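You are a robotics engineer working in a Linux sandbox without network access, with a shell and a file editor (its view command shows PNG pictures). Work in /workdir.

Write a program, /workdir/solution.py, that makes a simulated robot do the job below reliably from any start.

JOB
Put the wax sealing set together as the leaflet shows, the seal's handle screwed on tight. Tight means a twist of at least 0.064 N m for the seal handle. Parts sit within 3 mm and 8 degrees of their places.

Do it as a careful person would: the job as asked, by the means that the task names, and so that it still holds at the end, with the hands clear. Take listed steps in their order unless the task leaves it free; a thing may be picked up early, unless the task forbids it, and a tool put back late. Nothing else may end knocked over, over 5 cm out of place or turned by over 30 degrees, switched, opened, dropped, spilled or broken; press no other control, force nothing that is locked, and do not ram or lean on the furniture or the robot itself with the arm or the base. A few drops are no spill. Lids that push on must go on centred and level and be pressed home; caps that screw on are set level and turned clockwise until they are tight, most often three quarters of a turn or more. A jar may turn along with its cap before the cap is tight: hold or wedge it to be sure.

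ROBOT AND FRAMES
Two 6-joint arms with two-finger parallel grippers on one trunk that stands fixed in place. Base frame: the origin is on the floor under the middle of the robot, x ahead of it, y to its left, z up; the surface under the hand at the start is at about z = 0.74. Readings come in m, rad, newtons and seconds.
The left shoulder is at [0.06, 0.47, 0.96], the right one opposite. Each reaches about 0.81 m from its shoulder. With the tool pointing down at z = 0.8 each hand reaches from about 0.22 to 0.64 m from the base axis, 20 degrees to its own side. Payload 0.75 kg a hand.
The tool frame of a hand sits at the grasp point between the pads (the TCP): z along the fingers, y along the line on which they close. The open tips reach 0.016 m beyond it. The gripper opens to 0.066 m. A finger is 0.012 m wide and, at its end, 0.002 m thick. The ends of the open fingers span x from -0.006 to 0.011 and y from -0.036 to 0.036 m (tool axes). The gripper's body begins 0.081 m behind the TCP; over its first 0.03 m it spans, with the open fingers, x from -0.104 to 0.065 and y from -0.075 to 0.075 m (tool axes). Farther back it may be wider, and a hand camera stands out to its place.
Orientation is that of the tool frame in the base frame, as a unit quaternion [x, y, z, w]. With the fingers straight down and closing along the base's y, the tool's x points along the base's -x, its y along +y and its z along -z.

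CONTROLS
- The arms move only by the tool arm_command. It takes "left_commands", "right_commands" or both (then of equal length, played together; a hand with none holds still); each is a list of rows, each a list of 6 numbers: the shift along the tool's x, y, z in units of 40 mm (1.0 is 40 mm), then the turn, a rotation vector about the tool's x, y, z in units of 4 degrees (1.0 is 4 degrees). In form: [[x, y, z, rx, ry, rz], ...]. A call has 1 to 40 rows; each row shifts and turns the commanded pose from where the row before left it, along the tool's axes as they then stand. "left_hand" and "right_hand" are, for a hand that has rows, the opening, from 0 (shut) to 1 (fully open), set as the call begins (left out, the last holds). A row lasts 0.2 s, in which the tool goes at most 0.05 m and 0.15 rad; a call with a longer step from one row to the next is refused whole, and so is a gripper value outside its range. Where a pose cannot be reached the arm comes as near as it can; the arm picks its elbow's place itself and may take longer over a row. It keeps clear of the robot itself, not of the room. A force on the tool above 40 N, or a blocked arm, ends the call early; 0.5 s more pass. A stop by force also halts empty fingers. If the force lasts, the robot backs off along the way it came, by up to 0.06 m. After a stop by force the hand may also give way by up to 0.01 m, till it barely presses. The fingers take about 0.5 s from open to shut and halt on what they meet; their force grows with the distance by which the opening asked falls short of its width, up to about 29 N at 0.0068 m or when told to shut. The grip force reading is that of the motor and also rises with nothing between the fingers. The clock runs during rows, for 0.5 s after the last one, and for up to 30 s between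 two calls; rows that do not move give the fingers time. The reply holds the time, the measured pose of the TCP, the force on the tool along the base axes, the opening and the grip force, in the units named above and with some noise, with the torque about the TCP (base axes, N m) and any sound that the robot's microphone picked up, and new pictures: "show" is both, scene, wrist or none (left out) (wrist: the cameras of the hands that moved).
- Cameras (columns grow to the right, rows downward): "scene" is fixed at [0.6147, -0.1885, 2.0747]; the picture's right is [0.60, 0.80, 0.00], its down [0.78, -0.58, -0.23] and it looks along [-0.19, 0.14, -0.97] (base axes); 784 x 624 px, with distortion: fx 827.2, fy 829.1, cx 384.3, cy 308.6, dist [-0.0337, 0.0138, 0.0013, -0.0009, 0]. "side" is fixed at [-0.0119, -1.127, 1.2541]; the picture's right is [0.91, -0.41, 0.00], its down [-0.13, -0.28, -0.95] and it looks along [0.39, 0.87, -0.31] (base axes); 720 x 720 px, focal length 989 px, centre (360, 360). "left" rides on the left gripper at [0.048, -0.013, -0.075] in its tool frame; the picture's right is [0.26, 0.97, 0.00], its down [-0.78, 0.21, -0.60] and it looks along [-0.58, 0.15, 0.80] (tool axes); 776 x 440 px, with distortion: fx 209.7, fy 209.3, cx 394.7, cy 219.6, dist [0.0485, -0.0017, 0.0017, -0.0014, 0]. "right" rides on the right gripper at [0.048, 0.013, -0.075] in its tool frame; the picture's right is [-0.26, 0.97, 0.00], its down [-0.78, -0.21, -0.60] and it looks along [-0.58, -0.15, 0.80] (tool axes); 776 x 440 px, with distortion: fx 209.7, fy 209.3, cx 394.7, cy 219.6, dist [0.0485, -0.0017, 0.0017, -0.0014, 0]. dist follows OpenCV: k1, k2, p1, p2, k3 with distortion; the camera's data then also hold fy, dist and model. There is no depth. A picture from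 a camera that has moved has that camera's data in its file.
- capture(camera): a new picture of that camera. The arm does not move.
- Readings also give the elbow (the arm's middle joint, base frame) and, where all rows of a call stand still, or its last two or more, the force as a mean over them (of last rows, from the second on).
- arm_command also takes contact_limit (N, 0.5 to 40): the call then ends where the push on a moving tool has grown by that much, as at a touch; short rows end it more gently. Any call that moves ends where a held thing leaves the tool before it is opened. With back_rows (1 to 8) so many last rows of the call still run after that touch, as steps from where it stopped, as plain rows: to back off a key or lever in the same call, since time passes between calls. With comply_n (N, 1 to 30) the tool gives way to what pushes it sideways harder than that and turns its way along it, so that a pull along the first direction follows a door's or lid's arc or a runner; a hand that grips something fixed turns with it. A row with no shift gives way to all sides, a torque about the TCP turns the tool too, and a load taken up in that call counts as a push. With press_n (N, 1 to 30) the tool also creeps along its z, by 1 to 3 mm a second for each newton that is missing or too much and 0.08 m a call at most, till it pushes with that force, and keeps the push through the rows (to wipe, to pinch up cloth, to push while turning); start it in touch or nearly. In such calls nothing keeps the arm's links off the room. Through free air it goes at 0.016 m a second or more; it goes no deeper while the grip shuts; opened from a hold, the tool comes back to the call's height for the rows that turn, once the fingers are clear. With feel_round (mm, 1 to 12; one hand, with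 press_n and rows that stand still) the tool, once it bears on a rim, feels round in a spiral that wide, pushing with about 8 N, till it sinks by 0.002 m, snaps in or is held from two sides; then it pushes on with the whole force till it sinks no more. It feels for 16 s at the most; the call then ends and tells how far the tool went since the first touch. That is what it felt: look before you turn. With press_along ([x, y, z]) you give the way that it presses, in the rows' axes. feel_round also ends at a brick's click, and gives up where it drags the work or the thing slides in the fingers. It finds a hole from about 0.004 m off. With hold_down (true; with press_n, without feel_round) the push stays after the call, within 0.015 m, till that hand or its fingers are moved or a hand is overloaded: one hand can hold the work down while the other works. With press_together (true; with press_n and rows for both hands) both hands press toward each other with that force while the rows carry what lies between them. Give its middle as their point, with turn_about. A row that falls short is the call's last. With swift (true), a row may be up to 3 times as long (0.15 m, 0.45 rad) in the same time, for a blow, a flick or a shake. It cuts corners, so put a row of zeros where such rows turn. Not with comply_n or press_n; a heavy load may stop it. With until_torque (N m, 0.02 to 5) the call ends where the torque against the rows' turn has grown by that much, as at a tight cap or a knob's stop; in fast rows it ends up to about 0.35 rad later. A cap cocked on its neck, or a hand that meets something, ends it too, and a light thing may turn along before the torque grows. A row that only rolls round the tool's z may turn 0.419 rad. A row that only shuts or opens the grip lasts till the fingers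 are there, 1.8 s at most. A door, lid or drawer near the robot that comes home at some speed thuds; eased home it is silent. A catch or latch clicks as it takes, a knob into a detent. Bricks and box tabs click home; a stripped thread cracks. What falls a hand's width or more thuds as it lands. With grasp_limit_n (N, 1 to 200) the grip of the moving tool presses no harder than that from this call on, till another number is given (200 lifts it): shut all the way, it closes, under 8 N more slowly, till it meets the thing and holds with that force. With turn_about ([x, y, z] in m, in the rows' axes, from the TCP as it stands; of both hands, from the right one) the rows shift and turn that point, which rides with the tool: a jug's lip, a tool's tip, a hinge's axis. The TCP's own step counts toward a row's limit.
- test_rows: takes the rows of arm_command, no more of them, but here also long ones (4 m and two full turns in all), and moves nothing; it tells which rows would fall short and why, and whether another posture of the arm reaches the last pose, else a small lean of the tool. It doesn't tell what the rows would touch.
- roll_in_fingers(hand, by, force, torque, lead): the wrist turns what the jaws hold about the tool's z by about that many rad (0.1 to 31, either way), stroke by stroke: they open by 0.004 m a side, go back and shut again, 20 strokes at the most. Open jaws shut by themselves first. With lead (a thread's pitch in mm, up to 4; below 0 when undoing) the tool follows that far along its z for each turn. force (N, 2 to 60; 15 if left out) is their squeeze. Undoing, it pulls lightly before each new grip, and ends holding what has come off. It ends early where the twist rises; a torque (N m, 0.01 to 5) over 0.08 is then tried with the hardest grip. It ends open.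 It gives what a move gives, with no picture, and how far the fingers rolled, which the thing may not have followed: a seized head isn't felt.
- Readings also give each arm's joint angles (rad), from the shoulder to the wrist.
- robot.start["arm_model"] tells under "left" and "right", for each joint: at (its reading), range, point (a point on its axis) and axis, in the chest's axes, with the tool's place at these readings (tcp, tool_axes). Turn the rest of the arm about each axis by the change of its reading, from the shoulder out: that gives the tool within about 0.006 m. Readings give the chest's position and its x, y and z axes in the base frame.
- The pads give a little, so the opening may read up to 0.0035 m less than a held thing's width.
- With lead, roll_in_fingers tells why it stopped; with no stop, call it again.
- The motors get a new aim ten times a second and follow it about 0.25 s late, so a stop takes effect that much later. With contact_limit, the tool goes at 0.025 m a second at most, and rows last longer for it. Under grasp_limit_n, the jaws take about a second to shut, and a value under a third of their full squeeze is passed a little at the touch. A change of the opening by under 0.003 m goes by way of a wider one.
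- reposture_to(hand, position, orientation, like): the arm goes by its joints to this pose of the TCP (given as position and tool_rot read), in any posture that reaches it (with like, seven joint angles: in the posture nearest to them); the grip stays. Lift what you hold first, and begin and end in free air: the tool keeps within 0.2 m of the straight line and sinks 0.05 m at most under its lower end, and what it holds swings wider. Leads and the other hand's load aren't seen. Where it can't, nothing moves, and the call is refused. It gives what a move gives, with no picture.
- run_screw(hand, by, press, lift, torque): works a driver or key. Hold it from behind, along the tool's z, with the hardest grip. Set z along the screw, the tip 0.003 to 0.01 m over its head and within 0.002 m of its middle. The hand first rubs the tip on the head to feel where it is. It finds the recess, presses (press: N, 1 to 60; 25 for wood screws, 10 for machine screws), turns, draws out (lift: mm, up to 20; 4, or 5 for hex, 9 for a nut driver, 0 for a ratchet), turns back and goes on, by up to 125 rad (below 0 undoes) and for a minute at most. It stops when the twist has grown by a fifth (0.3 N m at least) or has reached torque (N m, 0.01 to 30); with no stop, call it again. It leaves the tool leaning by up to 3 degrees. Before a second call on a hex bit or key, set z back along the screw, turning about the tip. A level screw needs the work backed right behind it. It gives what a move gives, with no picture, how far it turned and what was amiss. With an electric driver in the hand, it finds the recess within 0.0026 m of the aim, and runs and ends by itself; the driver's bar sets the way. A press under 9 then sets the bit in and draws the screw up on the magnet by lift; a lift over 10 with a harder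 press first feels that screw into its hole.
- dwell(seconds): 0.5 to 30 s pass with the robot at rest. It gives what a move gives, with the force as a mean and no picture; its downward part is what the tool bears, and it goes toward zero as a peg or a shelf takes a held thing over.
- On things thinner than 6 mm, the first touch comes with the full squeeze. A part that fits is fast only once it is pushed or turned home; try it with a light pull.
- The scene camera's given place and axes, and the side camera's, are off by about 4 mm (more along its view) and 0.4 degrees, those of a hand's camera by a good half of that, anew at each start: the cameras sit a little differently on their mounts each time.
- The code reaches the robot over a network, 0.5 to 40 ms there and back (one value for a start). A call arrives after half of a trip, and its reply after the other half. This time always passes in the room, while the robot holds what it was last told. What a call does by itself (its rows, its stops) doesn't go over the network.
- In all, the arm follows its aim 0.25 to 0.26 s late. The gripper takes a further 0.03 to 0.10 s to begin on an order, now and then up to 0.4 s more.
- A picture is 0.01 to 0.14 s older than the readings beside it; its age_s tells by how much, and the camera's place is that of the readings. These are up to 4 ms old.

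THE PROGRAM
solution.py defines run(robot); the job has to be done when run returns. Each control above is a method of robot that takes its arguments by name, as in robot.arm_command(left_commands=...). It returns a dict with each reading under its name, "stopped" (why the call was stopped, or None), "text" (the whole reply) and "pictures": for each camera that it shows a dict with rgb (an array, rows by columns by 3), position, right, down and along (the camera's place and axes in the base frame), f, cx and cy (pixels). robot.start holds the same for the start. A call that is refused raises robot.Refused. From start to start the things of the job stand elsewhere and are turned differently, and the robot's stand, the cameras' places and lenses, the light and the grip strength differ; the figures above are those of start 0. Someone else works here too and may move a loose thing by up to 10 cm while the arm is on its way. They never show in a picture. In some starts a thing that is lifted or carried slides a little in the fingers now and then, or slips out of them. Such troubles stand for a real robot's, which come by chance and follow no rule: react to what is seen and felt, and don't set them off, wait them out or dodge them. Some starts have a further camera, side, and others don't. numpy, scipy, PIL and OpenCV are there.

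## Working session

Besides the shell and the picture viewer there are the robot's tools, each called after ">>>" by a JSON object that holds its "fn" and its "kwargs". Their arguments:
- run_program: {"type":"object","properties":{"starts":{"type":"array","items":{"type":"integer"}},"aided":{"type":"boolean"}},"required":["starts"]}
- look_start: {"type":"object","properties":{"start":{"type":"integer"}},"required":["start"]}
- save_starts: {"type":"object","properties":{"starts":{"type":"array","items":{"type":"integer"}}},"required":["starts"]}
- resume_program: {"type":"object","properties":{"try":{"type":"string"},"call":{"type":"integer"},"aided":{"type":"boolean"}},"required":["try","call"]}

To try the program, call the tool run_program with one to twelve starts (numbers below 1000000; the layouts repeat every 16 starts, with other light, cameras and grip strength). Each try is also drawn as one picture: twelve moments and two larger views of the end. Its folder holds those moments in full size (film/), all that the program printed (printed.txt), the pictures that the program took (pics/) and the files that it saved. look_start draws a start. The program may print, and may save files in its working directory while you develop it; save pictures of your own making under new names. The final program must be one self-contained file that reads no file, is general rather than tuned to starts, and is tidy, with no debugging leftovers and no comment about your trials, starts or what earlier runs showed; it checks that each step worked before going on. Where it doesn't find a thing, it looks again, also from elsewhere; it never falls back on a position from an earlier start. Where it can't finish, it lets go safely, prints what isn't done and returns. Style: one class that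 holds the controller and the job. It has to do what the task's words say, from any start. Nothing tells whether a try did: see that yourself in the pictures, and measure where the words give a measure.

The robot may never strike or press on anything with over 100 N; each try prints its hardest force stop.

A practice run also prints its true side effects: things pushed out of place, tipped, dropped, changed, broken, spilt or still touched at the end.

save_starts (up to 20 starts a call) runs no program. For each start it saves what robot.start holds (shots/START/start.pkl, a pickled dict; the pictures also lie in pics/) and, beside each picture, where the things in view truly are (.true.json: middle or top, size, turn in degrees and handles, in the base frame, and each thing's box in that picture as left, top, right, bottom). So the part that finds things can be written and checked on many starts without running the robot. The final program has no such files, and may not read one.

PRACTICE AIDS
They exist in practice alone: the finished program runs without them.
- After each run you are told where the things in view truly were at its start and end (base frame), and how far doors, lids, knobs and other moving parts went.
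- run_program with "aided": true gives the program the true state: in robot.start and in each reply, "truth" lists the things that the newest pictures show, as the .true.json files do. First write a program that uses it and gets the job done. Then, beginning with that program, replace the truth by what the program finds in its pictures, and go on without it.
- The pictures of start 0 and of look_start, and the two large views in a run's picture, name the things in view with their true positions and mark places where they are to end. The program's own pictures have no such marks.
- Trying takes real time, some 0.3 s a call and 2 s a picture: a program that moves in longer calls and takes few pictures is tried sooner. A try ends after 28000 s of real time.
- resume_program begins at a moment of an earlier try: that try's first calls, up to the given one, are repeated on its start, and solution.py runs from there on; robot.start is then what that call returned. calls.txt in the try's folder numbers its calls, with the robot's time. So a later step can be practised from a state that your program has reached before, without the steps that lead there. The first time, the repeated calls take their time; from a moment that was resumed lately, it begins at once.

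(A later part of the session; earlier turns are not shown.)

```bash
cd /workdir; cat src/c_move.py src/e_hand.py
```

```text
    # -------------------------------------------------------------- moving

    def send(self, hand, aims, still=0, **options):
        """Plays joint aims as rows."""
        rows, T = [], forward(hand, self.aim[hand])[0]
        for q in aims:
            U = forward(hand, q)[0]
            step = gap(T, U)
            count = int(max(norm(step[:3]) / 0.045, norm(step[3:]) / 0.14)) + 1
            for _ in range(count):
                rows.append((np.r_[step[:3] @ T[:3, :3] / 0.04, step[3:] @ T[:3, :3] / (4 * DEG)] / count).tolist())
                T = nudge(T, step / count)
            self.aim[hand] = q
        rows += [[0.0] * 6] * still
        for start in range(0, len(rows), 40):
            self.take_reply(self.robot.arm_command(**{hand + "_commands": rows[start:start + 40]}, **options))
            if why := self.reply["stopped"]:
                self.anchor(hand)
                raise RuntimeError(why)

    def take_reply(self, reply):
        self.reply = reply
        for hand in SIDES:
            self.note_joints(hand, self.read_joints(hand))

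    def anchor(self, hand):
        """After a stop the commanded pose is unknown: commands the pose where the arm stands."""
        self.aim[hand] = self.joints[hand] + self.lag[hand]
        T = forward(hand, self.aim[hand])[0]
        self.take_reply(self.robot.reposture_to(hand=hand, position=T[:3, 3].tolist(),
                                                orientation=Rotation.from_matrix(T[:3, :3]).as_quat().tolist()))

    def follow(self, hand, path, still=0, push=0.0, **options):
        """Goes through these joint readings, leading each joint by its friction, and pushing down by so many newtons.

        A first row takes up the friction. Without a push it learns the lag, and the shoulder's friction,
        from where the arm comes to rest.
        """
        aims, last = [], self.joints[hand]
        for q in path:
            self.way[hand] = np.where(np.abs(q - last) > 2e-4, np.sign(q - last), self.way[hand])
            load = push * jacobian(hand, q, apply(forward(hand, q)[0], TIP))[2]
            lead = self.lag[hand] + self.friction[hand] * self.way[hand] - load / STIFFNESS
            aims += [last + lead] * (len(path) > 1 and not aims) + [q + lead]
            last = q
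        self.send(hand, aims, still, **options)
        if not push:
            short = 0.8 * (last - self.joints[hand])
            wider = np.clip(self.friction[hand][1] + short[1] * self.way[hand][1] / 2, 0.01, 0.028) - self.friction[hand][1]
            self.friction[hand][1] += wider
            short[1] -= wider * self.way[hand][1]
            self.lag[hand] = np.clip(self.lag[hand] + short, SAG - MOST_LAG, SAG + MOST_LAG)

    def readings_for(self, hand, T):
        """What the joints read when the tool truly is at T."""
        return backward(hand, T @ inv(self.local[hand])) - self.offset[hand]

    def glide(self, hand, goal, pace=0.015, **options):
        """Takes the tool along a straight line, by pace a row."""
        T = self.where(hand)
        step = gap(T, goal)
        count = int(max(norm(step[:3]), 0.2 * norm(step[3:])) / pace) + 1
        shares = np.arange(1, count + 1) / count
        self.follow(hand, [self.within_reach(hand, nudge(T, step * share)) for share in shares], **options)

    def miss(self, hand, goal, point):
        """The step that takes a point of the tool to where it is with the tool at goal."""
        return gap(self.where(hand) @ pose(point), goal @ pose(point))

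    def creep(self, hand, miss, point):
        """One small step by miss at a point of the tool, sparing the shoulder a reversal where it can."""
        weights = 1 / np.array([0.3 * MM] * 2 + [1.5 * MM] + [0.5 * DEG] * 3)
        q = self.joints[hand]
        J = jacobian(hand, q + self.offset[hand], apply(self.where(hand), point)) * weights[:, None]
        for _ in range(2):
            step = np.linalg.solve(J.T @ J + np.eye(6) / 0.02 ** 2, J.T @ (miss * weights))
            J = J * ((step * self.way[hand] > 0) | (np.abs(step) > 0.3 * FRICTION))
        self.follow(hand, [q + step])

    def settle(self, hand, goal, point=TIP, across=0.6, height=2.0, turn=1.0):
        """Creeps until a point of the tool is within these bounds (mm, degrees) of its place at goal."""
        for _ in range(8):
            miss = self.miss(hand, goal, point)
            if norm(miss[:2]) < across * MM and abs(miss[2]) < height * MM and norm(miss[3:]) < turn * DEG:
                return True
            self.creep(hand, 0.7 * miss, point)
        return False

    def grip(self, hand, width, force=200):
        """Opens or shuts the fingers to a width and gives the width that they come to."""
        self.send(hand, [], 4, grasp_limit_n=force, **{hand + "_hand": float(np.clip(width / JAW, 0, 1))})
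        return self.width(hand)

    # -------------------------------------------------------------- keeping clear

    def held(self, hand):
        return next((name for name in self.parts() if self.parent[name] == hand), None)

    def obstacles(self, *without, clutter=True):
        """Points on everything that stands on the table."""
        skins = [apply(self.where(name), SHAPES[name].skin) for name in self.parts()
                 if name not in without and self.parent[name] not in SIDES]
        return np.concatenate([self.clutter[:None if clutter else 0], *skins])

    def room(self, T, width, obstacles):
        """How far the hand at T keeps from the obstacles, the table and the leaflet, beyond a margin."""
        corners = np.concatenate([both_fingers(FINGER, width).reshape(-1, 3), HOUSING.reshape(-1, 3)])
        points = apply(T, corners)
        behind = (self.leaflet - points[:, 0]) * np.cos(LEAFLET_LEAN) + (points[:, 2] - TABLE) * np.sin(LEAFLET_LEAN)
        room = np.min(np.minimum(points[:, 2] - TABLE, behind - 4 * MM) - 0.06 * norm(corners - TIP))
        near = apply(inv(T), obstacles[norm(obstacles - T[:3, 3]) < 0.2])
        return min(room, np.min(-depth_in_hand(near, width) - 0.06 * norm(near - TIP), initial=1.0))

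    def travel(self, hand, goal, width=None):
        """Goes up, over and down to goal, as low as is safe for the hand and what it holds."""
        name, obstacles = self.held(hand), self.obstacles()
        start, wide = self.where(hand), max(self.width(hand), width or 0)

        def clear(q):
            T = forward(hand, q + self.offset[hand])[0]
            room = self.room(T, wide, obstacles)
            if name:
                U = T @ self.local[name]
                room = min(room, apply(U, SHAPES[name].skin)[:, 2].min() - TABLE - 0.01,
                           -depth_in(SHAPES[name], apply(inv(U), obstacles)).max())
            return room

        ways = []
        for level in min(start[2, 3], goal[2, 3]) + np.arange(0, 0.2, 0.012):
            ends = [self.within_reach(hand, raised(T, max(0, level - T[2, 3]))) for T in (start, goal)]
            count = int(np.max(np.abs(ends[1] - ends[0]) / [0.04, 0.04, 0.08, 0.1, 0.1, 0.13])) + 2
            ways.append((min(map(clear, np.linspace(*ends, 2 * count))), level, ends, count))
            if ways[-1][0] > CLEARANCE:
                break
        _, level, path, count = max(ways, key=lambda way: way[0])
        if level > start[2, 3] + 0.003:
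            self.glide(hand, raised(start, level - start[2, 3]))
        opening = {} if width is None else {hand + "_hand": min(width / JAW, 1.0)}
        ease = np.sin(np.linspace(0, np.pi / 2, int(1.3 * count) + 1)[1:]) ** 2
        self.follow(hand, path[0] + ease[:, None] * (path[-1] - path[0]), 1, **opening)
        if level > goal[2, 3] + 0.003:
            self.glide(hand, goal, still=1)

    def within_reach(self, hand, T):
        """The joint readings for T, drawn in toward the shoulder if the arm would be stretched."""
        out = (T[:3, 3] - HAND * T[:3, 2] - shoulder(hand)) * [1, 1, 0]
        for _ in range(30):
            q = self.readings_for(hand, T)
            if q[2] >= LOW[2] - 0.05:
                break
            T = nudge(T, np.r_[-0.002 * unit(out), 0, 0, 0])
        return q

    def strain(self, hand, T, margin=0.0):
        """How awkward poses are for an arm: very much so within margin of a joint's end, and infinite out of reach."""
        q = self.readings_for(hand, T)
        strain = (np.maximum([0, 0, 1, 0, 0.6, 0] - q, 0) ** 2 @ [0, 0, 3, 0, 3, 0] + q ** 2 @ [0, 0, 0, 0.25, 0, 0.06]
                  + 1.5 * (np.pi - tilt_of(T)) ** 2)
        slack = np.minimum((q - LOW) * [1, 1, 1, 1, 2, 1], 10 * (HIGH - q)).min(-1)
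        return np.where(slack < 0, np.inf, strain + AWKWARD * (slack < margin))

    def park(self, hand, ahead=0.26):
        """Takes a hand out of the other's way and out of the scene camera's view of the work."""
        tip = (0.38, 0.3 * SIDES[hand], 0.87) if self.held(hand) else (ahead, (0.72 - ahead) * SIDES[hand], 0.97)
        goal = pointing(tip, (ahead - 0.22) * SIDES[hand], 0)
        if norm(self.where(hand)[:3, 3] - goal[:3, 3]) > 0.06:
            self.travel(hand, goal)

    def view_from(self, hand, point, distance):
        """Brings a hand's camera to bear on a point about that far beyond the fingertips; gives whether it could."""
        self.park(OTHER[hand])
        obstacles = self.obstacles()
        for away, lean in product(distance + np.array([0, 0.04, 0.08]), np.arange(5, 60, 5) * DEG):
            T = pointing(point, bearing(hand, point), lean) @ pose((-0.02, 0, -away))
            if self.strain(hand, T) < np.inf and self.room(T, JAW, obstacles) > 0.03:
                self.travel(hand, T, None if self.held(hand) else JAW)
                return True
        return False

    # -------------------------------------------------------------- taking and putting

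    def plan(self, name, start, ends):
        """The easiest hand, grasp and end for taking a part from start (None: as it is held) to one of the ends."""
        kind, obstacles, cramps = PARTS[name], self.obstacles(name), {}
        hands, grasps, widths, costs = SIDES, kind.grasps, kind.widths, kind.costs
        if start is None:
            hands, grasps, widths, costs = [self.parent[name]], inv(self.local[name])[None], [self.width(self.parent[name])], 0

        def cramp(T, width):
            key = (np.round(T, 3) + 0).tobytes(), width
            if key not in cramps:
                room = self.room(T, width, obstacles)
                cramps[key] = np.inf if room < -2.5 * MM else max(0, 1 - room / (2 * MM)) ** 2
            return cramps[key]

        best = SimpleNamespace(cost=np.inf)
        for hand, turn in product(hands, [pose()] if start is None else labellings(name, start)):
            strains = costs + self.strain(hand, ends[:, None] @ grasps, 0.06 * (start is not None))
            if start is not None:
                strains = strains + self.strain(hand, start @ turn @ grasps, 0.06)
            for end, k in zip(*np.unravel_index(np.argsort(strains, None), strains.shape)):
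                cost = strains[end, k]
                if cost >= best.cost:
                    break
                if start is not None:
                    cost += cramp(start @ turn @ grasps[k], widths[k] + PLAY)
                if cost < best.cost:
                    cost += cramp(ends[end] @ grasps[k], widths[k] + RELEASE)
                if cost < best.cost:
                    best = SimpleNamespace(cost=cost, hand=hand, grasp=grasps[k], width=widths[k], end=end, turn=turn)
        return best

    def plan_stopover(self, name, start):
        """The easiest plan by way of a place on the bare table, where the part is set down and taken anew."""
        rests, turns = LOOKS[name].rests, inv(PARTS[name].seats[0]) @ PARTS[name].seats
        others, ground = cKDTree(self.obstacles(name)[:, :2]), cKDTree(self.ground[:, :2])
        middle = self.ground[np.abs(self.ground[:, 1]) < 0.25]
        best, tried = SimpleNamespace(cost=np.inf), 0
        for point in self.rng.permutation(np.repeat(middle, 4, 0)):
            place = flat(*point, self.rng.uniform(0, 2 * np.pi)) @ rests[tried % len(rests)]
            skin = apply(place, SHAPES[name].skin)[:, :2]
            if tried < 30 + 150 / len(turns) and others.query(skin)[0].min() > 0.012 and ground.query(skin)[0].max() < 0.025:
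                tried += 1
                plan = self.plan(name, start, place @ turns)
                if plan.cost < best.cost:
                    plan.place = place @ turns[plan.end]
                    onward = self.plan(name, place, self.where("board") @ PARTS[name].seats).cost
                    plan.cost += min(onward, 50) if start is None or tilt_of(start) > 10 * DEG else onward
                    plan.cost += WOBBLY * (name in PILLARS and tilt_of(place) < DEG)
                    best = min(best, plan, key=lambda plan: plan.cost)
        return best

    def holds(self, hand, name):
        return self.width(hand) > 0.5 * MM and np.abs(self.width(hand) + MM - PARTS[name].widths).min() < 0.005

    def take(self, name, plan):
        """Picks a part up, and checks by the fingers' width and a picture that the hand has it.

        Gives False, with the hand still clear, if a closer look shows that the plan does not fit.
        """
        self.relabel(name, plan.turn)
        hand, grasp, planned = plan.hand, plan.grasp, self.where(name) @ plan.grasp

        def goal(height=0.0):
            return raised(self.where(name) @ grasp, height)

        over = apply(self.where(name), SHAPES[name].skin)[:, 2].max() - apply(goal(), TIP)[2]
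        self.park(OTHER[hand])
        self.travel(hand, goal(over + 0.03), JAW)
        self.loosen(name, spread((0.5, 0.5, 0), (0, 0, 1)))
        self.look(hand, name)
        if norm(gap(planned, goal()) * [1, 1, 1, 0.06, 0.06, 0.06]) > 0.012:
            return False
        self.glide(hand, goal(over + 0.008), still=1, **{hand + "_hand": min((plan.width + PLAY) / JAW, 1.0)})
        self.look(hand, name)
        self.glide(hand, goal(0.004), 0.006)
        self.look(hand)
        self.settle(hand, goal(), across=0.8, height=1.3)
        holder = self.parent[name]
        self.attach(name, hand)
        self.fumbles = 0
        if holder:
            self.loosen(holder, spread((2, 2, 0), (0, 0, 1.5)))
        self.grip(hand, 0)
        self.local[name][1, 3] -= apply(self.local[name] @ grasp, TIP)[1]
        self.loosen(name, spread(1, 2.5))
        if not self.holds(hand, name):
            raise self.loss("missed by the fingers", name)
        self.glide(hand, raised(self.where(hand), 0.02), 0.006)
        self.look(hand, name)
        return True

    def offset_under(self, name):
        """Half of how far the tops of the parts that this one fits onto stand off their places on the board."""
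        tops = [apply(self.local[other], SHAPES[other].high * UP) - PARTS[other].seats[0, :3, 3]
                for other in UNDER.get(name, ())]
        return np.mean(tops or [0 * UP], 0) * [0.5, 0.5, 0]

    def sink(self, hand, goal, point, entry, across):
        """Lowers a held part in small steps, only while it is in line, until it is down or something bears it."""
        owed, free = 0.0, (self.lag[hand].copy(), self.friction[hand].copy())
        for _ in range(26):
            miss = self.miss(hand, goal, point)
            height = -miss[2]
            if height < -0.7 * MM:
                break
            lined = norm(miss[:2]) < across * MM or height < entry - 1.5 * MM
            miss = 0.7 * miss
            miss[2] = -2.2 * MM if lined else min(0, entry + 2 * MM - height)
            self.creep(hand, miss, point)
            went = height + self.miss(hand, goal, point)[2]
            owed = max(0, owed - miss[2] - went) * (1 if went < MM and height - went < entry + 2 * MM else 0.5)
            if owed < 2 * MM:
                free = self.lag[hand].copy(), self.friction[hand].copy()
            borne = height < 0.8 * MM or self.reply[hand + "_contact_force"][2] > 7
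            if owed > 9 * MM or (went < 0.3 * MM and owed > 3 * MM and borne):
                break
        self.lag[hand], self.friction[hand] = free

    def put(self, name, parent, seat):
        """Sets the held part on a seat in the parent's frame, trying again where it catches, and lets go."""
        hand, needed = self.parent[name], [name, parent] if parent else []
        entry, across = (PARTS[name].entry, 0.6) if parent else (0.0, 3)
        aside = 0 * UP

        def goal(height=0.0):
            shift = aside + self.offset_under(name) if parent else aside
            return raised(self.where(parent) @ pose(shift) @ seat, height) @ inv(self.local[name])

        self.park(OTHER[hand])
        self.travel(hand, goal(entry + 0.018))
        self.loosen(name, spread(0.5, 1.5))
        self.look(hand, *needed, wanted=[name])
        for aside in np.r_[np.zeros((2, 3)), circle(0.8 * MM, 0, 4)]:
            self.glide(hand, goal(entry + 0.008), 0.005)
            self.look(hand, *needed, wanted=[name])
            self.settle(hand, goal(entry + 0.003), self.local[name][:3, 3], across)
            self.look(hand, *needed, wanted=[name])
            self.sink(hand, goal(PARTS[name].short), self.local[name][:3, 3], entry, across)
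            self.loosen(name, spread(0.5, 1))
            self.look(hand, *needed, wanted=[name])
            down = -self.miss(hand, goal(), self.local[name][:3, 3])[2] < max(2.1 * MM, entry / 2.5)
            if down or not parent:
                break
            self.loosen(name, spread(0.3, 0.7))
        self.follow(hand, [self.joints[hand]])
        self.release(name, parent)
        if down and parent:
            self.local[name] = flat(*seat[:3, 3], yaw_of(self.local[name]))
        self.grip(hand, self.width(hand) + RELEASE)
        self.lift_clear(hand, name)
        self.look(hand, name)

    def release(self, name, parent):
        """Takes a part to have left the hand."""
        self.attach(name, parent)
        self.loosen(name, spread(1, 2))
        self.left_at[name] = self.where(name)[:3, 3]

    def lift_clear(self, hand, name):
        top = apply(self.where(name), SHAPES[name].skin)[:, 2].max()
        self.lag[hand] = SAG.copy()
        self.glide(hand, raised(self.where(hand), max(0.02, top + 0.015 - apply(self.where(hand), TIP)[2])), 0.008, still=1)

    def set_down(self, name):
        """Puts a held part on the bare table."""
        plan = self.plan_stopover(name, None)
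        if plan.cost == np.inf:
            raise RuntimeError(f"there is no place to set the {name} down")
        self.put(name, None, plan.place)
```

```bash
cd /workdir; cat src/f_job.py src/d_find.py
```

```text
    # -------------------------------------------------------------- screwing

    def plan_strokes(self):
        """The hand, its grasp and its azimuths, in clockwise order, for the widest stroke about the handle."""
        at, obstacles, options = self.where("handle")[:3, 3], self.obstacles("handle"), []
        for hand, lean in product(SIDES, np.arange(0, 56, 5) * DEG):
            grasp = pointing(KNOB, 0, lean) @ pose(TIP - PAD)
            azimuths = bearing(hand, at) + np.arange(90, -91, -5) * DEG
            poses = np.array([flat(*at, azimuth) @ grasp for azimuth in azimuths])
            free = (self.strain(hand, poses, 0.17) < AWKWARD) & [self.room(T, STROKE_OPENING, obstacles) > 0 for T in poses]
            for run in np.split(azimuths[free], np.flatnonzero(np.diff(np.flatnonzero(free)) > 1) + 1):
                options.append((len(run) * (np.cos(lean) - 0.3), hand, grasp, run))
        _, hand, grasp, azimuths = max(options, key=lambda option: option[0])
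        if len(azimuths) < 7:
            raise RuntimeError("no hand can turn the handle")
        return hand, grasp, azimuths

    def stroke(self, hand, steps, stride):
        """Grips the handle and turns it clockwise by steps of 5 degrees, pressing down; gives whether it gets firm."""
        start, axis, lag = self.where(hand), pose(self.where("handle")[:3, 3]), self.lag[hand].copy()
        self.grip(hand, 0)
        if not self.holds(hand, "handle"):
            raise RuntimeError("the fingers have missed the handle")
        made, twist = 0, 0.0
        while made < steps and twist < FIRM_TWIST:
            turns = range(made + 1, min(steps, made + (stride if twist < FIRM_TWIST / 2 else 1)) + 1)
            goals = np.array([axis @ flat(0, 0, 0, -5 * DEG * k) @ inv(axis) @ start for k in turns])
            self.follow(hand, self.readings_for(hand, goals), push=6)
            made, T = turns[-1], self.where(hand)
            twist = -forward(hand, self.joints[hand])[0][:3, 2] @ self.reply[hand + "_ft_torque"] - ROLL_FRICTION
            if twist < FIRM_TWIST / 2:
                miss = self.miss(hand, goals[-1], PAD) * [1, 1, 0, 1, 1, 1]
                self.lag[hand] += 0.6 * np.linalg.solve(jacobian(hand, self.joints[hand], apply(T, PAD)), miss)
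        self.turned += 5 * DEG * made
        self.lag[hand] = lag
        self.follow(hand, [self.joints[hand]])
        self.grip(hand, STROKE_OPENING)
        return twist >= FIRM_TWIST

    def screw(self):
        """Turns the handle down stroke by stroke, until two strokes in a row find it firm on the head."""
        hand, grasp, azimuths = self.plan_strokes()
        firm = 0

        def goal(azimuth):
            return flat(*self.where("handle")[:3, 3], azimuth) @ grasp

        self.park(OTHER[hand])
        self.travel(hand, raised(goal(azimuths[0]), 0.04), STROKE_OPENING)
        self.look(hand, "handle", "board")
        self.glide(hand, raised(goal(azimuths[0]), 0.003), 0.006)
        self.look(hand, "handle", "board")
        ahead = azimuths
        while not self.tight:
            if not self.seated("handle") or not self.seated("head"):
                raise RuntimeError("the seal has left its place")
            if firm > 3 or self.turned > 14 * np.pi:
                raise RuntimeError("the handle does not screw down")
            self.settle(hand, goal(ahead[0]), PAD, across=1, height=3, turn=2)
            board, low = self.where("board"), self.local["handle"][2, 3] < HANDLE_HOME + 1.9 * MM
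            firm = firm + 1 if self.stroke(hand, len(ahead) - 1, 1 if firm else 2 if low else 3) else 0
            self.loosen("handle", spread((0.4, 0.4, 0.7), 0.5))
            self.loosen("board", spread((1.5, 1.5, 0), (0, 0, 3)))
            ahead = azimuths[len(azimuths) // 3:][:9] if firm else azimuths
            now = np.argmin([norm(gap(self.where(hand), goal(azimuth))[3:]) for azimuth in azimuths])
            shares = np.linspace(0, 1, int(abs(ahead[0] - azimuths[now]) / (6 * DEG)) + 3)[1:]
            back = [raised(goal(azimuths[now] + s * (ahead[0] - azimuths[now])), 0.03 * s * (1 - s)) for s in shares]
            self.follow(hand, [self.readings_for(hand, T) for T in back], 1)
            self.look(hand, "handle", "board")
            firm += wrap(yaw_of(board) - yaw_of(self.where("board"))) > 5 * DEG
            self.tight = firm >= 2 and (self.local["handle"][2, 3] < HANDLE_HOME + 1.9 * MM or self.turned > 7 * np.pi)
        self.lift_clear(hand, "handle")
        self.doubted = set(PARTS)

    # -------------------------------------------------------------- the job

    def seated(self, name):
        """Whether a part is believed to sit in its place on the board."""
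        if name in self.lost or self.parent[name] != "board":
            return False
        kind = PARTS[name]
        off = inv(kind.seats[0]) @ self.local[name]
        lowest = HANDLE_HOME - kind.seats[0, 2, 3] if name == "handle" else 0
        return (norm(off[:2, 3]) < 3.2 * MM and lowest - 3 * MM < off[2, 3] < 2.4 * MM and tilt_of(off) < 4 * DEG
                and (kind.turns < 20 * DEG or abs(wrap(yaw_of(off), kind.turns)) < 6 * DEG))

    def undone(self):
        """The parts that are not in their places, in the leaflet's order; the farthest pillar goes first."""
        if "board" not in self.local:
            return list(PARTS)
        board = self.where("board")
        pillars = sorted(PILLARS, key=lambda name: -(board @ PARTS[name].seats[0])[0, 3])
        return [name for name in ("tealight", *pillars, "ring", "spoon", "head", "handle") if not self.seated(name)]

    def fit(self, name):
        """Brings a part to its place on the board, or a stage nearer where no hand can do that in one go."""
        seats = PARTS[name].seats
        if self.parent[name] not in SIDES:
            plan = self.plan(name, self.where(name), self.where("board") @ seats)
            if plan.cost > 2.5 and (stopover := self.plan_stopover(name, self.where(name))).cost + 0.5 < plan.cost:
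                if self.take(name, stopover):
                    self.put(name, None, stopover.place)
                return
            if plan.cost == np.inf:
                raise self.loss("out of the hands' reach", name)
            if not self.take(name, plan):
                return
        plan = self.plan(name, None, self.where("board") @ seats)
        if plan.cost == np.inf or self.fumbles >= 2:
            return self.set_down(name)
        self.put(name, "board", seats[plan.end])
        if name == "handle":
            self.turned, self.tight = 0.0, False
        elif self.seated(name):
            self.suppose(name, "board", flat(*seats[0, :3, 3], yaw_of(self.local[name])), spread((0.4, 0.4, 0.15), 0.7))

    def inspect(self):
        """Looks the work over, from both sides if need be; a part that plainly is not in its place counts as lost."""
        unseen = {name for name in self.doubted if self.seated(name)}
        for name in unseen:
            self.loosen(name, spread((0.5, 0.5, 0.1), 1))
        self.doubted = set()
        for hand in SIDES:
            if unseen and self.view_from(hand, raised(self.where("board"), 0.03)[:3, 3], 0.09):
                unseen -= set(self.look(hand, "board", wanted=unseen))
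        self.lost |= unseen & self.doubted
        self.doubted = set()

    def recover(self):
        """After a failed step: frees the hands of what they do not really hold, lifts them, and looks anew."""
        for hand in SIDES:
            self.lag[hand] = SAG.copy()
            if (name := self.held(hand)) and not self.holds(hand, name):
                self.release(name, None)
                self.lost.add(name)
            elif name:
                self.lost.discard(name)
                self.fumbles += 1
            if not self.held(hand) and self.width(hand) < JAW - RELEASE:
                self.grip(hand, self.width(hand) + RELEASE)
            if (height := TABLE + 0.11 - apply(self.where(hand), TIP)[2]) > 0:
                self.glide(hand, raised(self.where(hand), height), 0.01)
        self.survey()

    def advance(self):
        """Does the next thing that the job needs."""
        undone = self.undone()
        if self.lost:
            self.survey()
        elif hands := [hand for hand in SIDES if hand not in self.aligned]:
            self.align(hands[0])
        elif spare := [name for name in map(self.held, SIDES) if name and name not in undone[:1]]:
            self.set_down(spare[0])
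        elif self.doubted and not any(map(self.held, SIDES)):
            self.inspect()
        elif undone:
            self.fit(undone[0])
        else:
            self.screw()

    def run(self):
        failed, troubles = False, []
        for _ in range(60):
            done = self.tight and not (failed or self.lost or self.doubted or self.undone())
            if done or len(troubles) > 12 or troubles[-4:] == troubles[-1:] * 4 != []:
                break
            try:
                self.recover() if failed else self.advance()
                failed = False
            except (RuntimeError, self.robot.Refused) as trouble:
                print("Step failed:", trouble)
                failed, troubles = True, troubles + [str(trouble)]
        self.finish()

    def finish(self):
        """Lets go of what is still held, takes the hands away and tells what is not done."""
        for hand in SIDES:
            try:
                if name := self.held(hand):
                    self.set_down(name)
                self.park(hand)
            except (RuntimeError, self.robot.Refused) as trouble:
                print(f"The {hand} hand could not withdraw:", trouble)
        undone = self.undone() + ["tightening the handle"] * (not self.tight)
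        print("Not done: " + ", ".join(undone) if undone else "The set is together and the handle is tight.")


def run(robot):
    Assembler(robot).run()

    # -------------------------------------------------------------- finding things

    def riders(self, name):
        return [other for other in self.parts() if self.parent[other] == name]

    def fit_at(self, view, name, T, doubt):
        """Fits a thing that rests near T to the picture; None if too little of it would show."""
        back = inv(self.where(view.camera))
        turn, rows = np.kron(np.eye(2), back[:3, :3]), self.edges_of(view, name, T)
        if len(rows) >= 12:
            return locate(view, back @ T, rows, turn @ doubt @ turn.T, self.rng)

    def rate(self, view, top, name, T, doubt=RESTING):
        """How well a thing at T fits the picture by its edges and its colour, from 0 to 1."""
        fit = self.fit_at(view, name, T, doubt)
        if fit is None or fit.share < (FOUND if view.camera == "scene" else PLAIN * FAINT.get(name, 1)):
            return 0.0
        T, look = self.where(view.camera) @ fit.pose, LOOKS[name]
        pixels = np.rint(project(top, apply(inv(top.given) @ T, look.patches))).astype(int)
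        column, row = np.clip(pixels, 0, np.array(EXTENT) - 1).T
        patches = apply(T, look.patches)
        if any(depth_in(SHAPES[other], apply(inv(self.where(other)), patches)).max() > -MM
               for other in set(self.parts()) - self.lost - {name}):
            return 0.0
        misses = sum(other == name and norm(at - patches.mean(0)[:2]) < 0.015 for other, at in self.missed)
        return fit.share ** 2 * np.sqrt(tinted(top.colours[row, column], look.tint).mean()) * 0.75 ** misses

    def come_to_rest(self, name, T, eye):
        """How a part that shows from eye as if it lay on the table at T lies on the things there; None if there are none."""
        others = [(SHAPES[other], inv(self.where(other))) for other in set(self.parts()) - self.lost - {name}
                  if norm(self.where(other)[:3, 3] - T[:3, 3]) < 0.2]
        centre, heights = LOOKS[name].patches.mean(0), np.arange(0, 76, 2) * MM
        ray = eye - apply(T, centre)
        for step in range(4):
            skin, middle = apply(T, SHAPES[name].skin), apply(T, centre)
            columns = skin[:, None] * [1, 1, 0] + (TABLE + heights[:, None] + 2 * MM) * UP
            solid = np.zeros(columns.shape[:2], bool)
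            for body, back in others:
                solid |= depth_in(body, apply(back, columns)) > MM
            if not step and not solid.any():
                return None
            floor, arms = TABLE + (solid * (heights + 4 * MM)).max(1), (skin - middle)[:, [1, 0]] * [1, -1]
            lift, *tilts = linprog([1] + [MM] * 4, -np.c_[np.ones(len(skin)), arms, -arms], skin[:, 2] - floor,
                                   bounds=[(None, None)] + [(0, 0.25)] * 4).x
            turn = rot((tilts[0] - tilts[2], tilts[1] - tilts[3], 0))
            T = pose(middle + lift * ray / ray[2], turn) @ pose(-middle) @ T
        return T

    def odds(self, name, T):
        """How likely a thing is to be at T: near where it left the hand, or else not far from the board."""
        at = apply(T, LOOKS[name].patches.mean(0))[:2]
        if name in self.left_at:
            return 1.6 * (norm(at - self.left_at[name][:2]) < 0.15)
        away = 0 if name == "board" or "board" in self.lost else norm(at - self.where("board")[:2, 3])
        return np.interp(away, (0.3, 0.42), (1, 0.5))

    def resting_places(self, view, top, name):
        """Where a thing may lie, on the table or on other things, as odds, parent, pose and doubt."""
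        for rest in LOOKS[name].rests:
            doubt = RESTING + (tilt_of(rest) > DEG) * spread(0.5, 1) + (tilt_of(rest) > 1) * spread((3, 3, 0), 0)
            places = likely_places(top, name, rest, CORNER[0] if name == "board" else self.leaflet)
            if name in RODS and name in self.left_at and tilt_of(rest) < DEG:
                places = standing_places(view, inv(self.where(view.camera)), name, self.left_at[name], self.leaflet)
            for T in places:
                if name == "board" and self.riders(name) and T[:3, 0] @ self.where(name)[:3, 0] < 0:
                    T = T @ flat(0, 0, 0, np.pi)
                odds = self.odds(name, T)
                if odds and name in PARTS and (U := self.come_to_rest(name, T, top.given[:3, 3])) is not None:
                    yield 0.6 * odds, None, U, doubt + spread((1, 1, 3), 4)
                    odds *= 0.5
                if odds:
                    yield odds, None, T, doubt

    def own_places(self, name):
        """The places made for a part that it may be in, given like resting places."""
        if name in PILLARS and "rack" not in self.lost:
            for hole in RACK_HOLES:
                yield 1.7, "rack", hole, spread(0.4, 0.7)
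        if name in self.left_at:
            seat = PARTS[name].seats[0, :3, 3]
            if norm(apply(self.where("board"), seat) - self.left_at[name]) < 0.04:
                for turn in range(0, 360, 4 if name == "spoon" else 360):
                    yield 1.3, "board", flat(*seat, yaw_of(self.relative(name, "board")[0]) + turn * DEG), spread(1, 2)

    def spot(self, view, top, name):
        """Seeks a thing anywhere on the table and takes it into the belief; gives whether it is found."""
        merit = 0.3 if name in self.lost else max(0.3, 1.3 * self.rate(view, top, name, self.where(name)))
        rated = [(odds * self.rate(view, top, name, self.where(parent) @ T, RESTING if parent else doubt), parent, T, doubt)
                 for odds, parent, T, doubt in [*self.own_places(name), *self.resting_places(view, top, name)]]
        score, parent, T, doubt = max(rated, key=lambda place: place[0], default=[0] * 4)
        if score <= merit:
            return False
        self.suppose(name, parent, T, doubt + (parent is None) * spread((30, 30, 0), (0, 0, 20)))
        if parent == "board":
            self.doubted.add(name)
        elif parent is None:
            fit = self.fit_at(view, name, T, doubt)
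            self.correct(name, view.camera, fit.pose, fit.information)
            self.loosen(name, 0.3 * doubt)
        return True

    def map_table(self, top):
        """Notes the other things on the table, and the table's own extent."""
        points = on_table(*np.meshgrid(*map(np.arange, EXTENT)))
        bare = (tinted(cv2.blur(top.colours, (3, 3)), BARE) > 0.3) & (points[..., 0] < self.leaflet - 0.004)
        bare = cv2.morphologyEx(np.uint8(bare & (top.masked == 0)), cv2.MORPH_OPEN, np.ones((5, 5)))
        regions = cv2.findContours(bare, cv2.RETR_EXTERNAL, cv2.CHAIN_APPROX_SIMPLE)[0]
        table = cv2.fillConvexPoly(0 * bare, cv2.convexHull(max(regions, key=cv2.contourArea)), 1)
        inside = cv2.distanceTransform(table, cv2.DIST_L2, 3) * GRAIN
        for name in set(self.parts()) - self.lost:
            mask_hull(top, apply(inv(top.given) @ self.where(name), SHAPES[name].skin), 4)
        other = np.uint8((inside > 0.01) & (bare == 0) & (top.masked == 0))
        other = cv2.morphologyEx(other, cv2.MORPH_OPEN, np.ones((5, 5)))
        self.clutter = lifted(points[::3, ::3][other[::3, ::3] > 0], top.given[:3, 3], 0.024)
        self.ground = points[::10, ::10][inside[::10, ::10] > 0.035]

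    def review(self, camera):
        """Checks the loose things against a new picture and seeks those that are lost or have moved."""
        view = self.capture(camera)
        seen = self.take_in(view)
        top = overhead(view, self.where(view.camera))
        for name in LOOKS:
            moved = (camera == "scene" and name not in [*seen, *self.left_at] and self.parent.get(name, name) is None
                     and len(self.edges_of(view, name)) > 20)
            if (name in self.lost or moved) and self.spot(view, top, name):
                self.lost.discard(name)
                if name == "board" and camera == "scene" and not len(self.ground):
                    self.leaflet = leaflet_foot(top, self.where(name))
        if camera == "scene" and "board" not in self.lost and not any(map(self.held, SIDES)):
            self.map_table(top)

    def search_near(self, hand, x, y):
        """Seeks the lost things about a point on the table with a hand's camera."""
        point = np.array([x, y, TABLE])
        if self.lost and self.view_from(hand, point - 0.06 * heading(bearing(hand, point)), 0.16):
            self.review(hand)

    def survey(self):
        """Finds what is lost: where a hand last had it, with the scene camera, with the arms elsewhere, and all over."""
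        for x, y, _ in [self.left_at[name] for name in sorted(self.lost & set(self.left_at))]:
            for hand in sorted(SIDES, key=lambda hand: -SIDES[hand] * y):
                self.search_near(hand, x, y)
        for ahead in (0.26, 0.12):
            for hand in SIDES:
                self.park(hand, ahead)
            self.review("scene")
            if not self.lost:
                return
            self.left_at = {name: at for name, at in self.left_at.items() if name not in self.lost}
        for behind, y in product((0.08, 0.2), (0.24, 0.08, -0.08, -0.24)):
            self.search_near("left" if y > 0 else "right", self.leaflet - behind, y)
        if self.lost:
            raise RuntimeError("cannot find: " + ", ".join(sorted(self.lost)))

    def align(self, hand):
        """Learns an arm's errors from what its camera shows of the board and the rack."""
        seen = []
        for name, distance in [("board", 0.13), ("rack", 0.1), ("board", 0.18), ("rack", 0.16)]:
            if len(seen) < 2 and self.view_from(hand, self.where(name)[:3, 3], distance):
                seen += {name} & set(self.look(hand))
        if not seen:
            raise RuntimeError(f"the {hand} hand's camera does not find the board")
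        self.aligned.add(hand)
```

```bash
cd /workdir; cat src/a_scene.py; cat exp/truth.py exp/log.py; cat brief.py
```

```text
# ------------------------------------------------------------------ the table from above

GRAIN, CORNER, EXTENT = 1.5 * MM, np.array([0.78, 0.48]), (640, 380)
DARK_WOOD, LIGHT_WOOD = [(0.22, -0.13, -0.5, 0.1, 0.09, 0.35)], [(0.19, -0.28, 0.08, 0.09, 0.1, 0.25)]
WHITE = [(0.01, -0.03, 0.4, 0.08, 0.12, 0.17)]
RED = [(0.5, -0.1, -0.55, 0.15, 0.15, 0.4), (0.85, -0.08, -1.1, 0.25, 0.15, 0.45)]
BRASS = [(0.25, -1.0, -0.1, 0.15, 0.3, 0.55), (0.08, -0.35, 0.1, 0.07, 0.15, 0.45), *WHITE]
BARE = [(0, 0, -0.15, 0.06, 0.06, 0.4)]


def looks(tint, patches, period, *rests, gaps=()):
    """How a thing shows from above: its colour at these points, after what turn it looks the same, how it lies.

    A tint lists log(red / green), log(blue / green) and log(green) against the table, then their tolerances.
    A rest is a height and a pitch (mm, degrees). Gaps are points at which it has another colour.
    """
    return SimpleNamespace(tint=np.array(tint), patches=np.array(patches) * MM, gaps=np.reshape(gaps, (-1, 3)) * MM,
                           period=period * DEG, rests=[pose((0, 0, z * MM), rot((0, pitch * DEG, 0))) for z, pitch in rests])


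LOOKS = {
    "board": looks(DARK_WOOD, list(product((15, 30, 75), (-35, -22, 22, 35), [14])), 360, (0, 0),
                   gaps=STOVE + circle(10, 12)),
    "rack": looks(LIGHT_WOOD, list(product((-84, -46, 0, 46, 84), (-18, 18), [11.7])), 180, (0, 0)),
    "ring": looks(DARK_WOOD, circle(23, 9.7), 120, (0, 0), gaps=HOLES + 8 * UP),
    "spoon": looks(RED, circle(6, -5), 360, (15, 6.6)),
    "tealight": looks(WHITE, circle(11, 15), 0, (0, 0)),
    "handle": looks(RED, circle(5, 52), 0, (0, 0), (7, 83.5)),
    "head": looks(BRASS, circle(8, 12), 90, (0, 0)),
    **dict.fromkeys(PILLARS, looks(BRASS, list(product([0], (-3.7, 0, 3.7), range(12, 45, 8))), 0, (6, 90), (0, 0))),
}


def on_table(column, row):
    return np.stack(np.broadcast_arrays(CORNER[0] - GRAIN * row, CORNER[1] - GRAIN * column, TABLE), -1)


def lifted(points, eye, height):
    """Where the rays from eye to these points pass that high over the table."""
    return eye + (points - eye) * (1 - height / (eye[2] - TABLE))


def overhead(view, T):
    """The view of a camera at T, redrawn as if it looked straight down, with its colours against the table's."""
    points = on_table(*np.meshgrid(*map(np.arange, EXTENT)))
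    source = project(view, apply(inv(T), points)).astype(np.float32)
    cy, cx = (CORNER - T[:2, 3]) / GRAIN
    top = make_view(dict(rgb=cv2.remap(view.rgb, source, None, cv2.INTER_CUBIC), position=T[:3, 3], cx=cx, cy=cy,
                         right=(0, -1, 0), down=(-1, 0, 0), along=(0, 0, -1), f=(T[2, 3] - TABLE) / GRAIN))
    top.masked[~shows(view, source)] = 1
    colours = np.log(top.tones + 8) @ np.array([[1, 0, 0], [-1, -1, 1], [0, 1, 0]], np.float32)
    middle = (np.abs(points[..., :2] - (0.47, 0)) < (0.12, 0.3)).all(-1) & (top.masked == 0)
    top.colours = colours - np.median(colours[middle], 0)
    return top


def tinted(colours, tint):
    """How well colours fit a tint, from 0 to 1."""
    return np.max([np.exp(-0.5 * (((colours - t[:3]) / t[3:]) ** 2).sum(-1)) for t in np.array(tint, np.float32)], 0)


def likely_places(top, name, rest, farthest):
    """The poses on the table, up to so far ahead, at which a thing resting that way best fits the view from above."""
    look, eye, body = LOOKS[name], top.given[:3, 3], SHAPES[name]
    period = look.period if tilt_of(rest) < 0.5 else 2 * np.pi
    anchor = apply(rest, look.patches.mean(0))
    centred = pose(anchor * [-1, -1, 0]) @ rest
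    reach = norm(apply(centred, body.skin)[:, :2]).max()
    half = int(reach / GRAIN / (1 - 0.07 / (eye[2] - TABLE))) + 16
    layers = [np.maximum(edge_maps(top, 1) @ np.float32(way[:2]), -0.05) for way in circle(1, 0, 12)]
    colour = tinted(top.colours, look.tint)
    layers = np.pad(layers + [0.4 * colour, -0.2 * cv2.blur(colour, (3, 3))], ((0, 0), (half, half), (half, half)))
    unmasked = SimpleNamespace(**{**vars(top), "masked": 0 * top.masked})
    best, yaws = np.zeros((2, *EXTENT[::-1]), np.float32)
    for yaw in np.linspace(0, period, int(period * reach / (3 * GRAIN)) + 1, endpoint=False):
        T = inv(top.given) @ flat(*np.clip(eye[:2], (0.4, -0.1), (0.5, 0.1)), TABLE, yaw) @ centred
        rows = outline(unmasked, body, T)
        pixels, normals = edge_pixels(top, T, rows[::len(rows) // 150 + 1])
        ways = np.floor(np.arctan2(*normals.T[::-1]) / np.pi * 12).astype(int) % 12
        patches, gaps = (project(top, apply(T, points)) for points in (look.patches, look.gaps))
        score = np.zeros_like(best)
        for at, kinds in ((pixels, ways), (patches, [12] * len(patches)), (gaps, [13] * len(gaps))):
            at = np.clip(np.rint(at - project(top, apply(T, look.patches.mean(0)))).astype(int) + half, 0, 2 * half)
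            for k, (x, y) in zip(kinds, at):
                cv2.scaleAdd(layers[k, y:y + EXTENT[1], x:x + EXTENT[0]], 1 / len(at), score, score)
        yaws[score > best], best = yaw, np.maximum(best, score)
    best[:int((CORNER[0] - farthest) / GRAIN)] = 0
    peaks = np.argwhere((best == cv2.dilate(best, np.ones((15, 15)))) & (best > 0.3))
    for row, column in peaks[np.argsort(-best[tuple(peaks.T)])[:15]]:
        yield flat(*lifted(on_table(column, row), eye, anchor[2])[:2], TABLE, yaws[row, column]) @ centred


def standing_places(view, back, name, centre, farthest):
    """The poses near centre at which a tall round thing, standing on the table, best fits a view (back: its frame)."""
    steps = np.arange(-0.12, 0.12, MM)
    points = np.r_[centre[:2], TABLE] + np.stack(np.broadcast_arrays(steps[:, None], steps, 0), -1).reshape(-1, 3)
    facing = np.arctan2(*(points - inv(back)[:3, 3]).T[1::-1])
    poses = nudged_poses(pose(), np.c_[points, facing[:, None] * UP])
    plain = shows(view, project(view, apply(back, points + 0.03 * UP))) & (points[:, 0] < farthest)
    rows = outline(view, SHAPES[name], back @ poses[np.argmin(norm(points[:, :2] - centre[:2]) + ~plain)])
    if len(rows) >= 12:
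        scores = [edge_scores(view, back @ some, rows[::len(rows) // 60 + 1], 1) for some in np.array_split(poses, 4)]
        scores = (plain * np.concatenate(scores)).reshape(len(steps), -1)
        peaks = np.flatnonzero((scores == cv2.dilate(scores, np.ones((7, 7)))) & (scores > 0.1))
        yield from poses[peaks[np.argsort(-scores.flat[peaks])[:20]]]


def leaflet_foot(top, board):
    """How far ahead the leaflet stands: the first long edge across the table behind the board."""
    far, y = apply(board, SHAPES["board"].skin)[:, 0].max(), np.linspace(-0.17, 0.17, 110)
    feet, slants = np.arange(far + 0.008, far + 0.16, GRAIN), np.linspace(-0.1, 0.1, 21)
    x = feet[:, None, None] + slants[:, None] * y
    pixels = np.stack(np.broadcast_arrays(CORNER[1] - board[1, 3] - y, CORNER[0] - x), -1) / GRAIN
    level = -cv2.remap(edge_maps(top, 1)[..., 0], pixels.reshape(-1, len(y), 2).astype(np.float32), None, cv2.INTER_LINEAR)
    lines = level.mean(1).reshape(x.shape[:2]).max(1)
    return feet[np.argmax(lines > max(0.2, 0.5 * lines.max()))]

NAMES={'sealing set board':'board','tealight':'tealight','stove pillar':'pillar','stove ring':'ring','melting spoon':'spoon','square seal head':'head','seal handle':'handle','pillar rack':'rack'}
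def world(truth,raw=False):
    W={}; k=0
    for t in truth:
        n=NAMES.get(t['name'])
        if not n: continue
        T=flat(*t['centre'][:2],t['foot_top_z'][0],np.radians(t['yaw']))
        if n=='spoon': T[2,3]=0.755; T=T@pose((-0.0395,0,0))@pose(axes=rot((0,6.5*DEG,0)))
        if n=='pillar': k+=1; n=f'pillar {k}'; T[2,3]=.7447
        W[n]=(flat(*t['centre'],np.radians(t['yaw'])),t['tilt']) if raw else T
    return W
def seed(A,truth,noise=0,rng=None):
    for n,T in world(truth).items():
        if noise: T=nudge(T,rng.normal(size=6)*[noise*MM,noise*MM,0,0,0,noise*DEG])
        A.suppose(n,None,T,spread((2.5,2.5,.4 if n=='spoon' or n in PILLARS else .05),(1,1,3) if n=='spoon' else (.5,.5,1) if n in PILLARS else (.02,.02,3)))


# ---- development logging
import pickle,functools,time,copy,traceback,builtins
np.set_printoptions(precision=1,suppress=True,linewidth=200)
LOG=open('log.txt','w'); DEPTH=[0]; NP=[0]; CALLS=[0]; REC=[]; NOTES=[]; T0=time.time(); SIM=[0]
def say(*a): builtins.print(' '*DEPTH[0]+' '.join(map(str,a)),file=LOG,flush=True)
def print(*a): builtins.print(*a,f'[P{NP[0]}]'); say('PRINT',*a)
def mmdeg(g): return np.array(g)*([1e3]*3+[57.3]*3)
def short(a):
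    if isinstance(a,np.ndarray) and a.shape==(4,4): return str(a[:3,3]*1e3)+f'/{np.degrees(yaw_of(a)):.0f}/{np.degrees(tilt_of(a)):.0f}'
    if isinstance(a,np.ndarray): return str(a*1e3) if a.size<7 else f'..{len(a)}'
    if isinstance(a,float): return f'{a:.4g}'
    if isinstance(a,dict): return ' '.join(f'{k}={short(v)}' for k,v in a.items())
    if isinstance(a,SimpleNamespace): return '..' if hasattr(a,'rgb') else short(vars(a))
    if isinstance(a,(list,tuple)): return '..' if len(a)>3 else ','.join(map(short,a))
    return str(a)
def traced(name):
    f=getattr(Assembler,name)
    def g(s,*a,**k):
        say(f'>{name}',*map(short,a),short(k),f'#{CALLS[0]} t{SIM[0]:.0f}/{time.time()-T0:.0f}'); DEPTH[0]+=1
        try: r=f(s,*a,**k)
        finally: DEPTH[0]-=1
        if r is not None: say(f'<{name}',short(r))
        return r
    setattr(Assembler,name,g)
def overlay(A,view,k=2):
    im=cv2.resize(view.rgb,None,fx=k,fy=k,interpolation=cv2.INTER_CUBIC); back=inv(A.where(view.camera))
    for n in A.parts():
        for p in project(view,apply(back@A.where(n),A.edges_of(view,n)[::2,0])): cv2.circle(im,tuple(np.int32(((p+.5)*k-.5)*16)),12,(0,255,255),-1,cv2.LINE_AA,4)
    return im if view.camera=='scene' else im[::-1,::-1]
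class Spy:
    def __init__(s,r): s.r=r; s.start=r.start; s.truth=None; s.Refused=r.Refused
    def __getattr__(s,n):
        def f(**k):
            rep=getattr(s.r,n)(**k); CALLS[0]+=1; SIM[0]=rep.get('time',SIM[0])
            if rep.get('truth'): s.truth=rep['truth']
            if rep.get('stopped'): say('STOPPED',rep['stopped'])
            for l in rep['text'].split('\n'):
                if l.strip() and not l.startswith(('time','left_','right_','chest','truth','left joints allow','right joints allow')) and n!='capture': say('TEXT',l[:300])
            return rep
        return f
_take_in=Assembler.take_in; _measure=Assembler.measure; _accept=Assembler.accept; _send=Assembler.send; _creep=Assembler.creep; _spot=Assembler.spot; _follow=Assembler.follow; _plan=Assembler.plan; _init=Assembler.__init__; _finish=Assembler.finish
def tag(name): return name[:3]+(name[-1] if name[-1].isdigit() else "")
def measure(s,view,name,rows,extra=NO_DOUBT):
    r=_measure(s,view,name,rows,extra); NOTES.append((f'{tag(name)}/{len(rows)}:' if extra is NO_DOUBT else '+')+f'{r.share*100:.0f}'); return r
def accept(s,view,name,fit):
    d=gap(s.relative(name,view.camera)[0],fit.pose); _accept(s,view,name,fit)
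    if norm(d[:3])>2.5*MM or fit.extra.any(): NOTES.append(f'({norm(d[:3])*1e3:.0f}mm{"W" if fit.extra.any() else ""})')
def state_of(s):
    state={k:copy.deepcopy(v) for k,v in vars(s).items() if k not in('robot','view','reply')}; state['reply']={k:v for k,v in s.reply.items() if k!='pictures'}; return state
def brief(T): return f'{T[:3,3]*1e3} ax{np.degrees(T[:2,2])} yaw{np.degrees(yaw_of(T)):.1f}'
def take_in(s,view,needed=()):
    NP[0]+=1
    pickle.dump((state_of(s),{**{k:(cv2.imencode('.png',v)[1] if k in('rgb','masked') else v) for k,v in vars(view).items() if k not in('tones','maps')},'needed':needed,'truth':s.robot.truth}),open(f'p{NP[0]:03d}.pkl','wb'))
    r=_take_in(s,view,needed)
    say(f'P{NP[0]} #{CALLS[0]}',' '.join(NOTES).replace(' +','+').replace(' (','(')); NOTES.clear()
    h=view.camera.split()[0]; n=s.held(h) if h in SIDES else None
    if n: say('  held',n,brief(s.local[n]),'on board',brief(inv(s.where('board'))@s.where(n)),'w',s.width(h))
    for n in needed:
        if s.parent[n]=='board': say('  ',n,'on board',brief(s.local[n]),f'board {brief(s.where("board"))}' if n=='handle' else '')
    return r
def send(s,hand,aims,*a,**k):
    try: return _send(s,hand,aims,*a,**k)
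    finally: REC.append((CALLS[0],hand,s.aim[hand].copy(),s.joints[hand].copy(),{k:v for k,v in s.reply.items() if k.startswith(hand)}))
def creep(s,hand,miss,point,*a,**k):
    p=apply(s.where(hand),point); r=_creep(s,hand,miss,point,*a,**k); R=s.reply
    say('c',miss[:3]*1e3,'went',(apply(s.where(hand),point)-p)*1e3,'F',np.array(R[hand+'_contact_force'])); return r
def follow(s,hand,path,still=0,push=0.,**k):
    _follow(s,hand,path,still,push,**k)
    if push:
        R=s.reply; T=forward(hand,s.joints[hand])[0]
        say('s',mmdeg(gap(T@pose(PAD),forward(hand,path[-1])[0]@pose(PAD))),'Fz',R[hand+'_contact_force'][2],'Tz %.0f'%(np.array(R[hand+'_ft_torque'])@T[:3,2]*1e3),'w',R[hand+'_grip_width'])
def spot(s,view,top,name):
    r=_spot(s,view,top,name); say('spot',name,r and (s.parent[name],brief(s.where(name)))); return r
def plan(s,name,start,ends):
    r=_plan(s,name,start,ends)
    if DEPTH[0]<2: say('plan',name,short(r))
    return r
def init(s,robot): _init(s,Spy(robot))
def finish(s):
    _finish(s); pickle.dump(REC,open('log.pkl','wb')); pickle.dump(state_of(s),open('end.pkl','wb')); say('END',SIM[0],time.time()-T0)
Assembler.measure=measure; Assembler.accept=accept; Assembler.take_in=take_in; Assembler.send=send; Assembler.creep=creep; Assembler.spot=spot; Assembler.follow=follow; Assembler.plan=plan; Assembler.__init__=init; Assembler.finish=finish
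for n in 'take put sink grip settle screw plan_stopover plan_strokes survey fit stroke anchor recover align inspect set_down travel'.split(): traced(n)
_advance=Assembler.advance
def advance(s):
    if SIM[0]>CAP: s.finish(); raise SystemExit('time cap')
    if s.doubted: say('doubted',sorted(s.doubted))
    _advance(s)
Assembler.advance=advance
_run=run; CAP=1300
def run(robot):
    try: _run(robot)
    except SystemExit: print('CAP')
import sys,re,glob
for d in sys.argv[1:]:
  for f in sorted(glob.glob(f'runs/{d}*/log.txt')):
    out=[]
    for l in open(f):
        s=l.strip(); t=re.search(r' t(\d+)/',s)
        if s.startswith('>fit'): w=s.split(); out.append(f' {w[1][:3]}{w[2] if w[2].isdigit() else ""}@{t[1]}')
        elif s.startswith('>take'): out.append(re.search(r'hand=(.)',s)[1]+str(180-int(re.search(r'grasp=\[[^\]]*\]/-?\d+/(\d+)',s)[1])))
        elif s.startswith('<take False'): out.append('*')
        elif s.startswith('>put') and 'None' in s: out.append('_T')
        elif s.startswith('>sink'): out.append('.')
        elif s.startswith('<settle False'): out.append('~')
        elif s.startswith('>screw'): out.append(f' screw@{t[1]}')
        elif s.startswith('<plan_strokes'): out.append(s[14]+str(180-int(s.split('/')[-1].split(',')[0]))+'x'+s.split('..')[-1]+':')
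        elif s.startswith('<stroke'): out.append('F' if 'True' in s else '-')
        elif s.startswith('>inspect'): out.append(' I')
        elif s.startswith('doubted'): out.append(' ?'+','.join(x[:3] for x in eval(s[8:])) if len(s)<60 else '')
        elif s.startswith('>survey'): out.append(' S')
        elif s.startswith('PRINT Step'): out.append(' !'+s[19:][-24:]+'!')
        elif s.startswith('END'): out.append(' END '+s.split()[1].split('.')[0])
    print(f.split('/')[1].replace('start',''),''.join(out))
```

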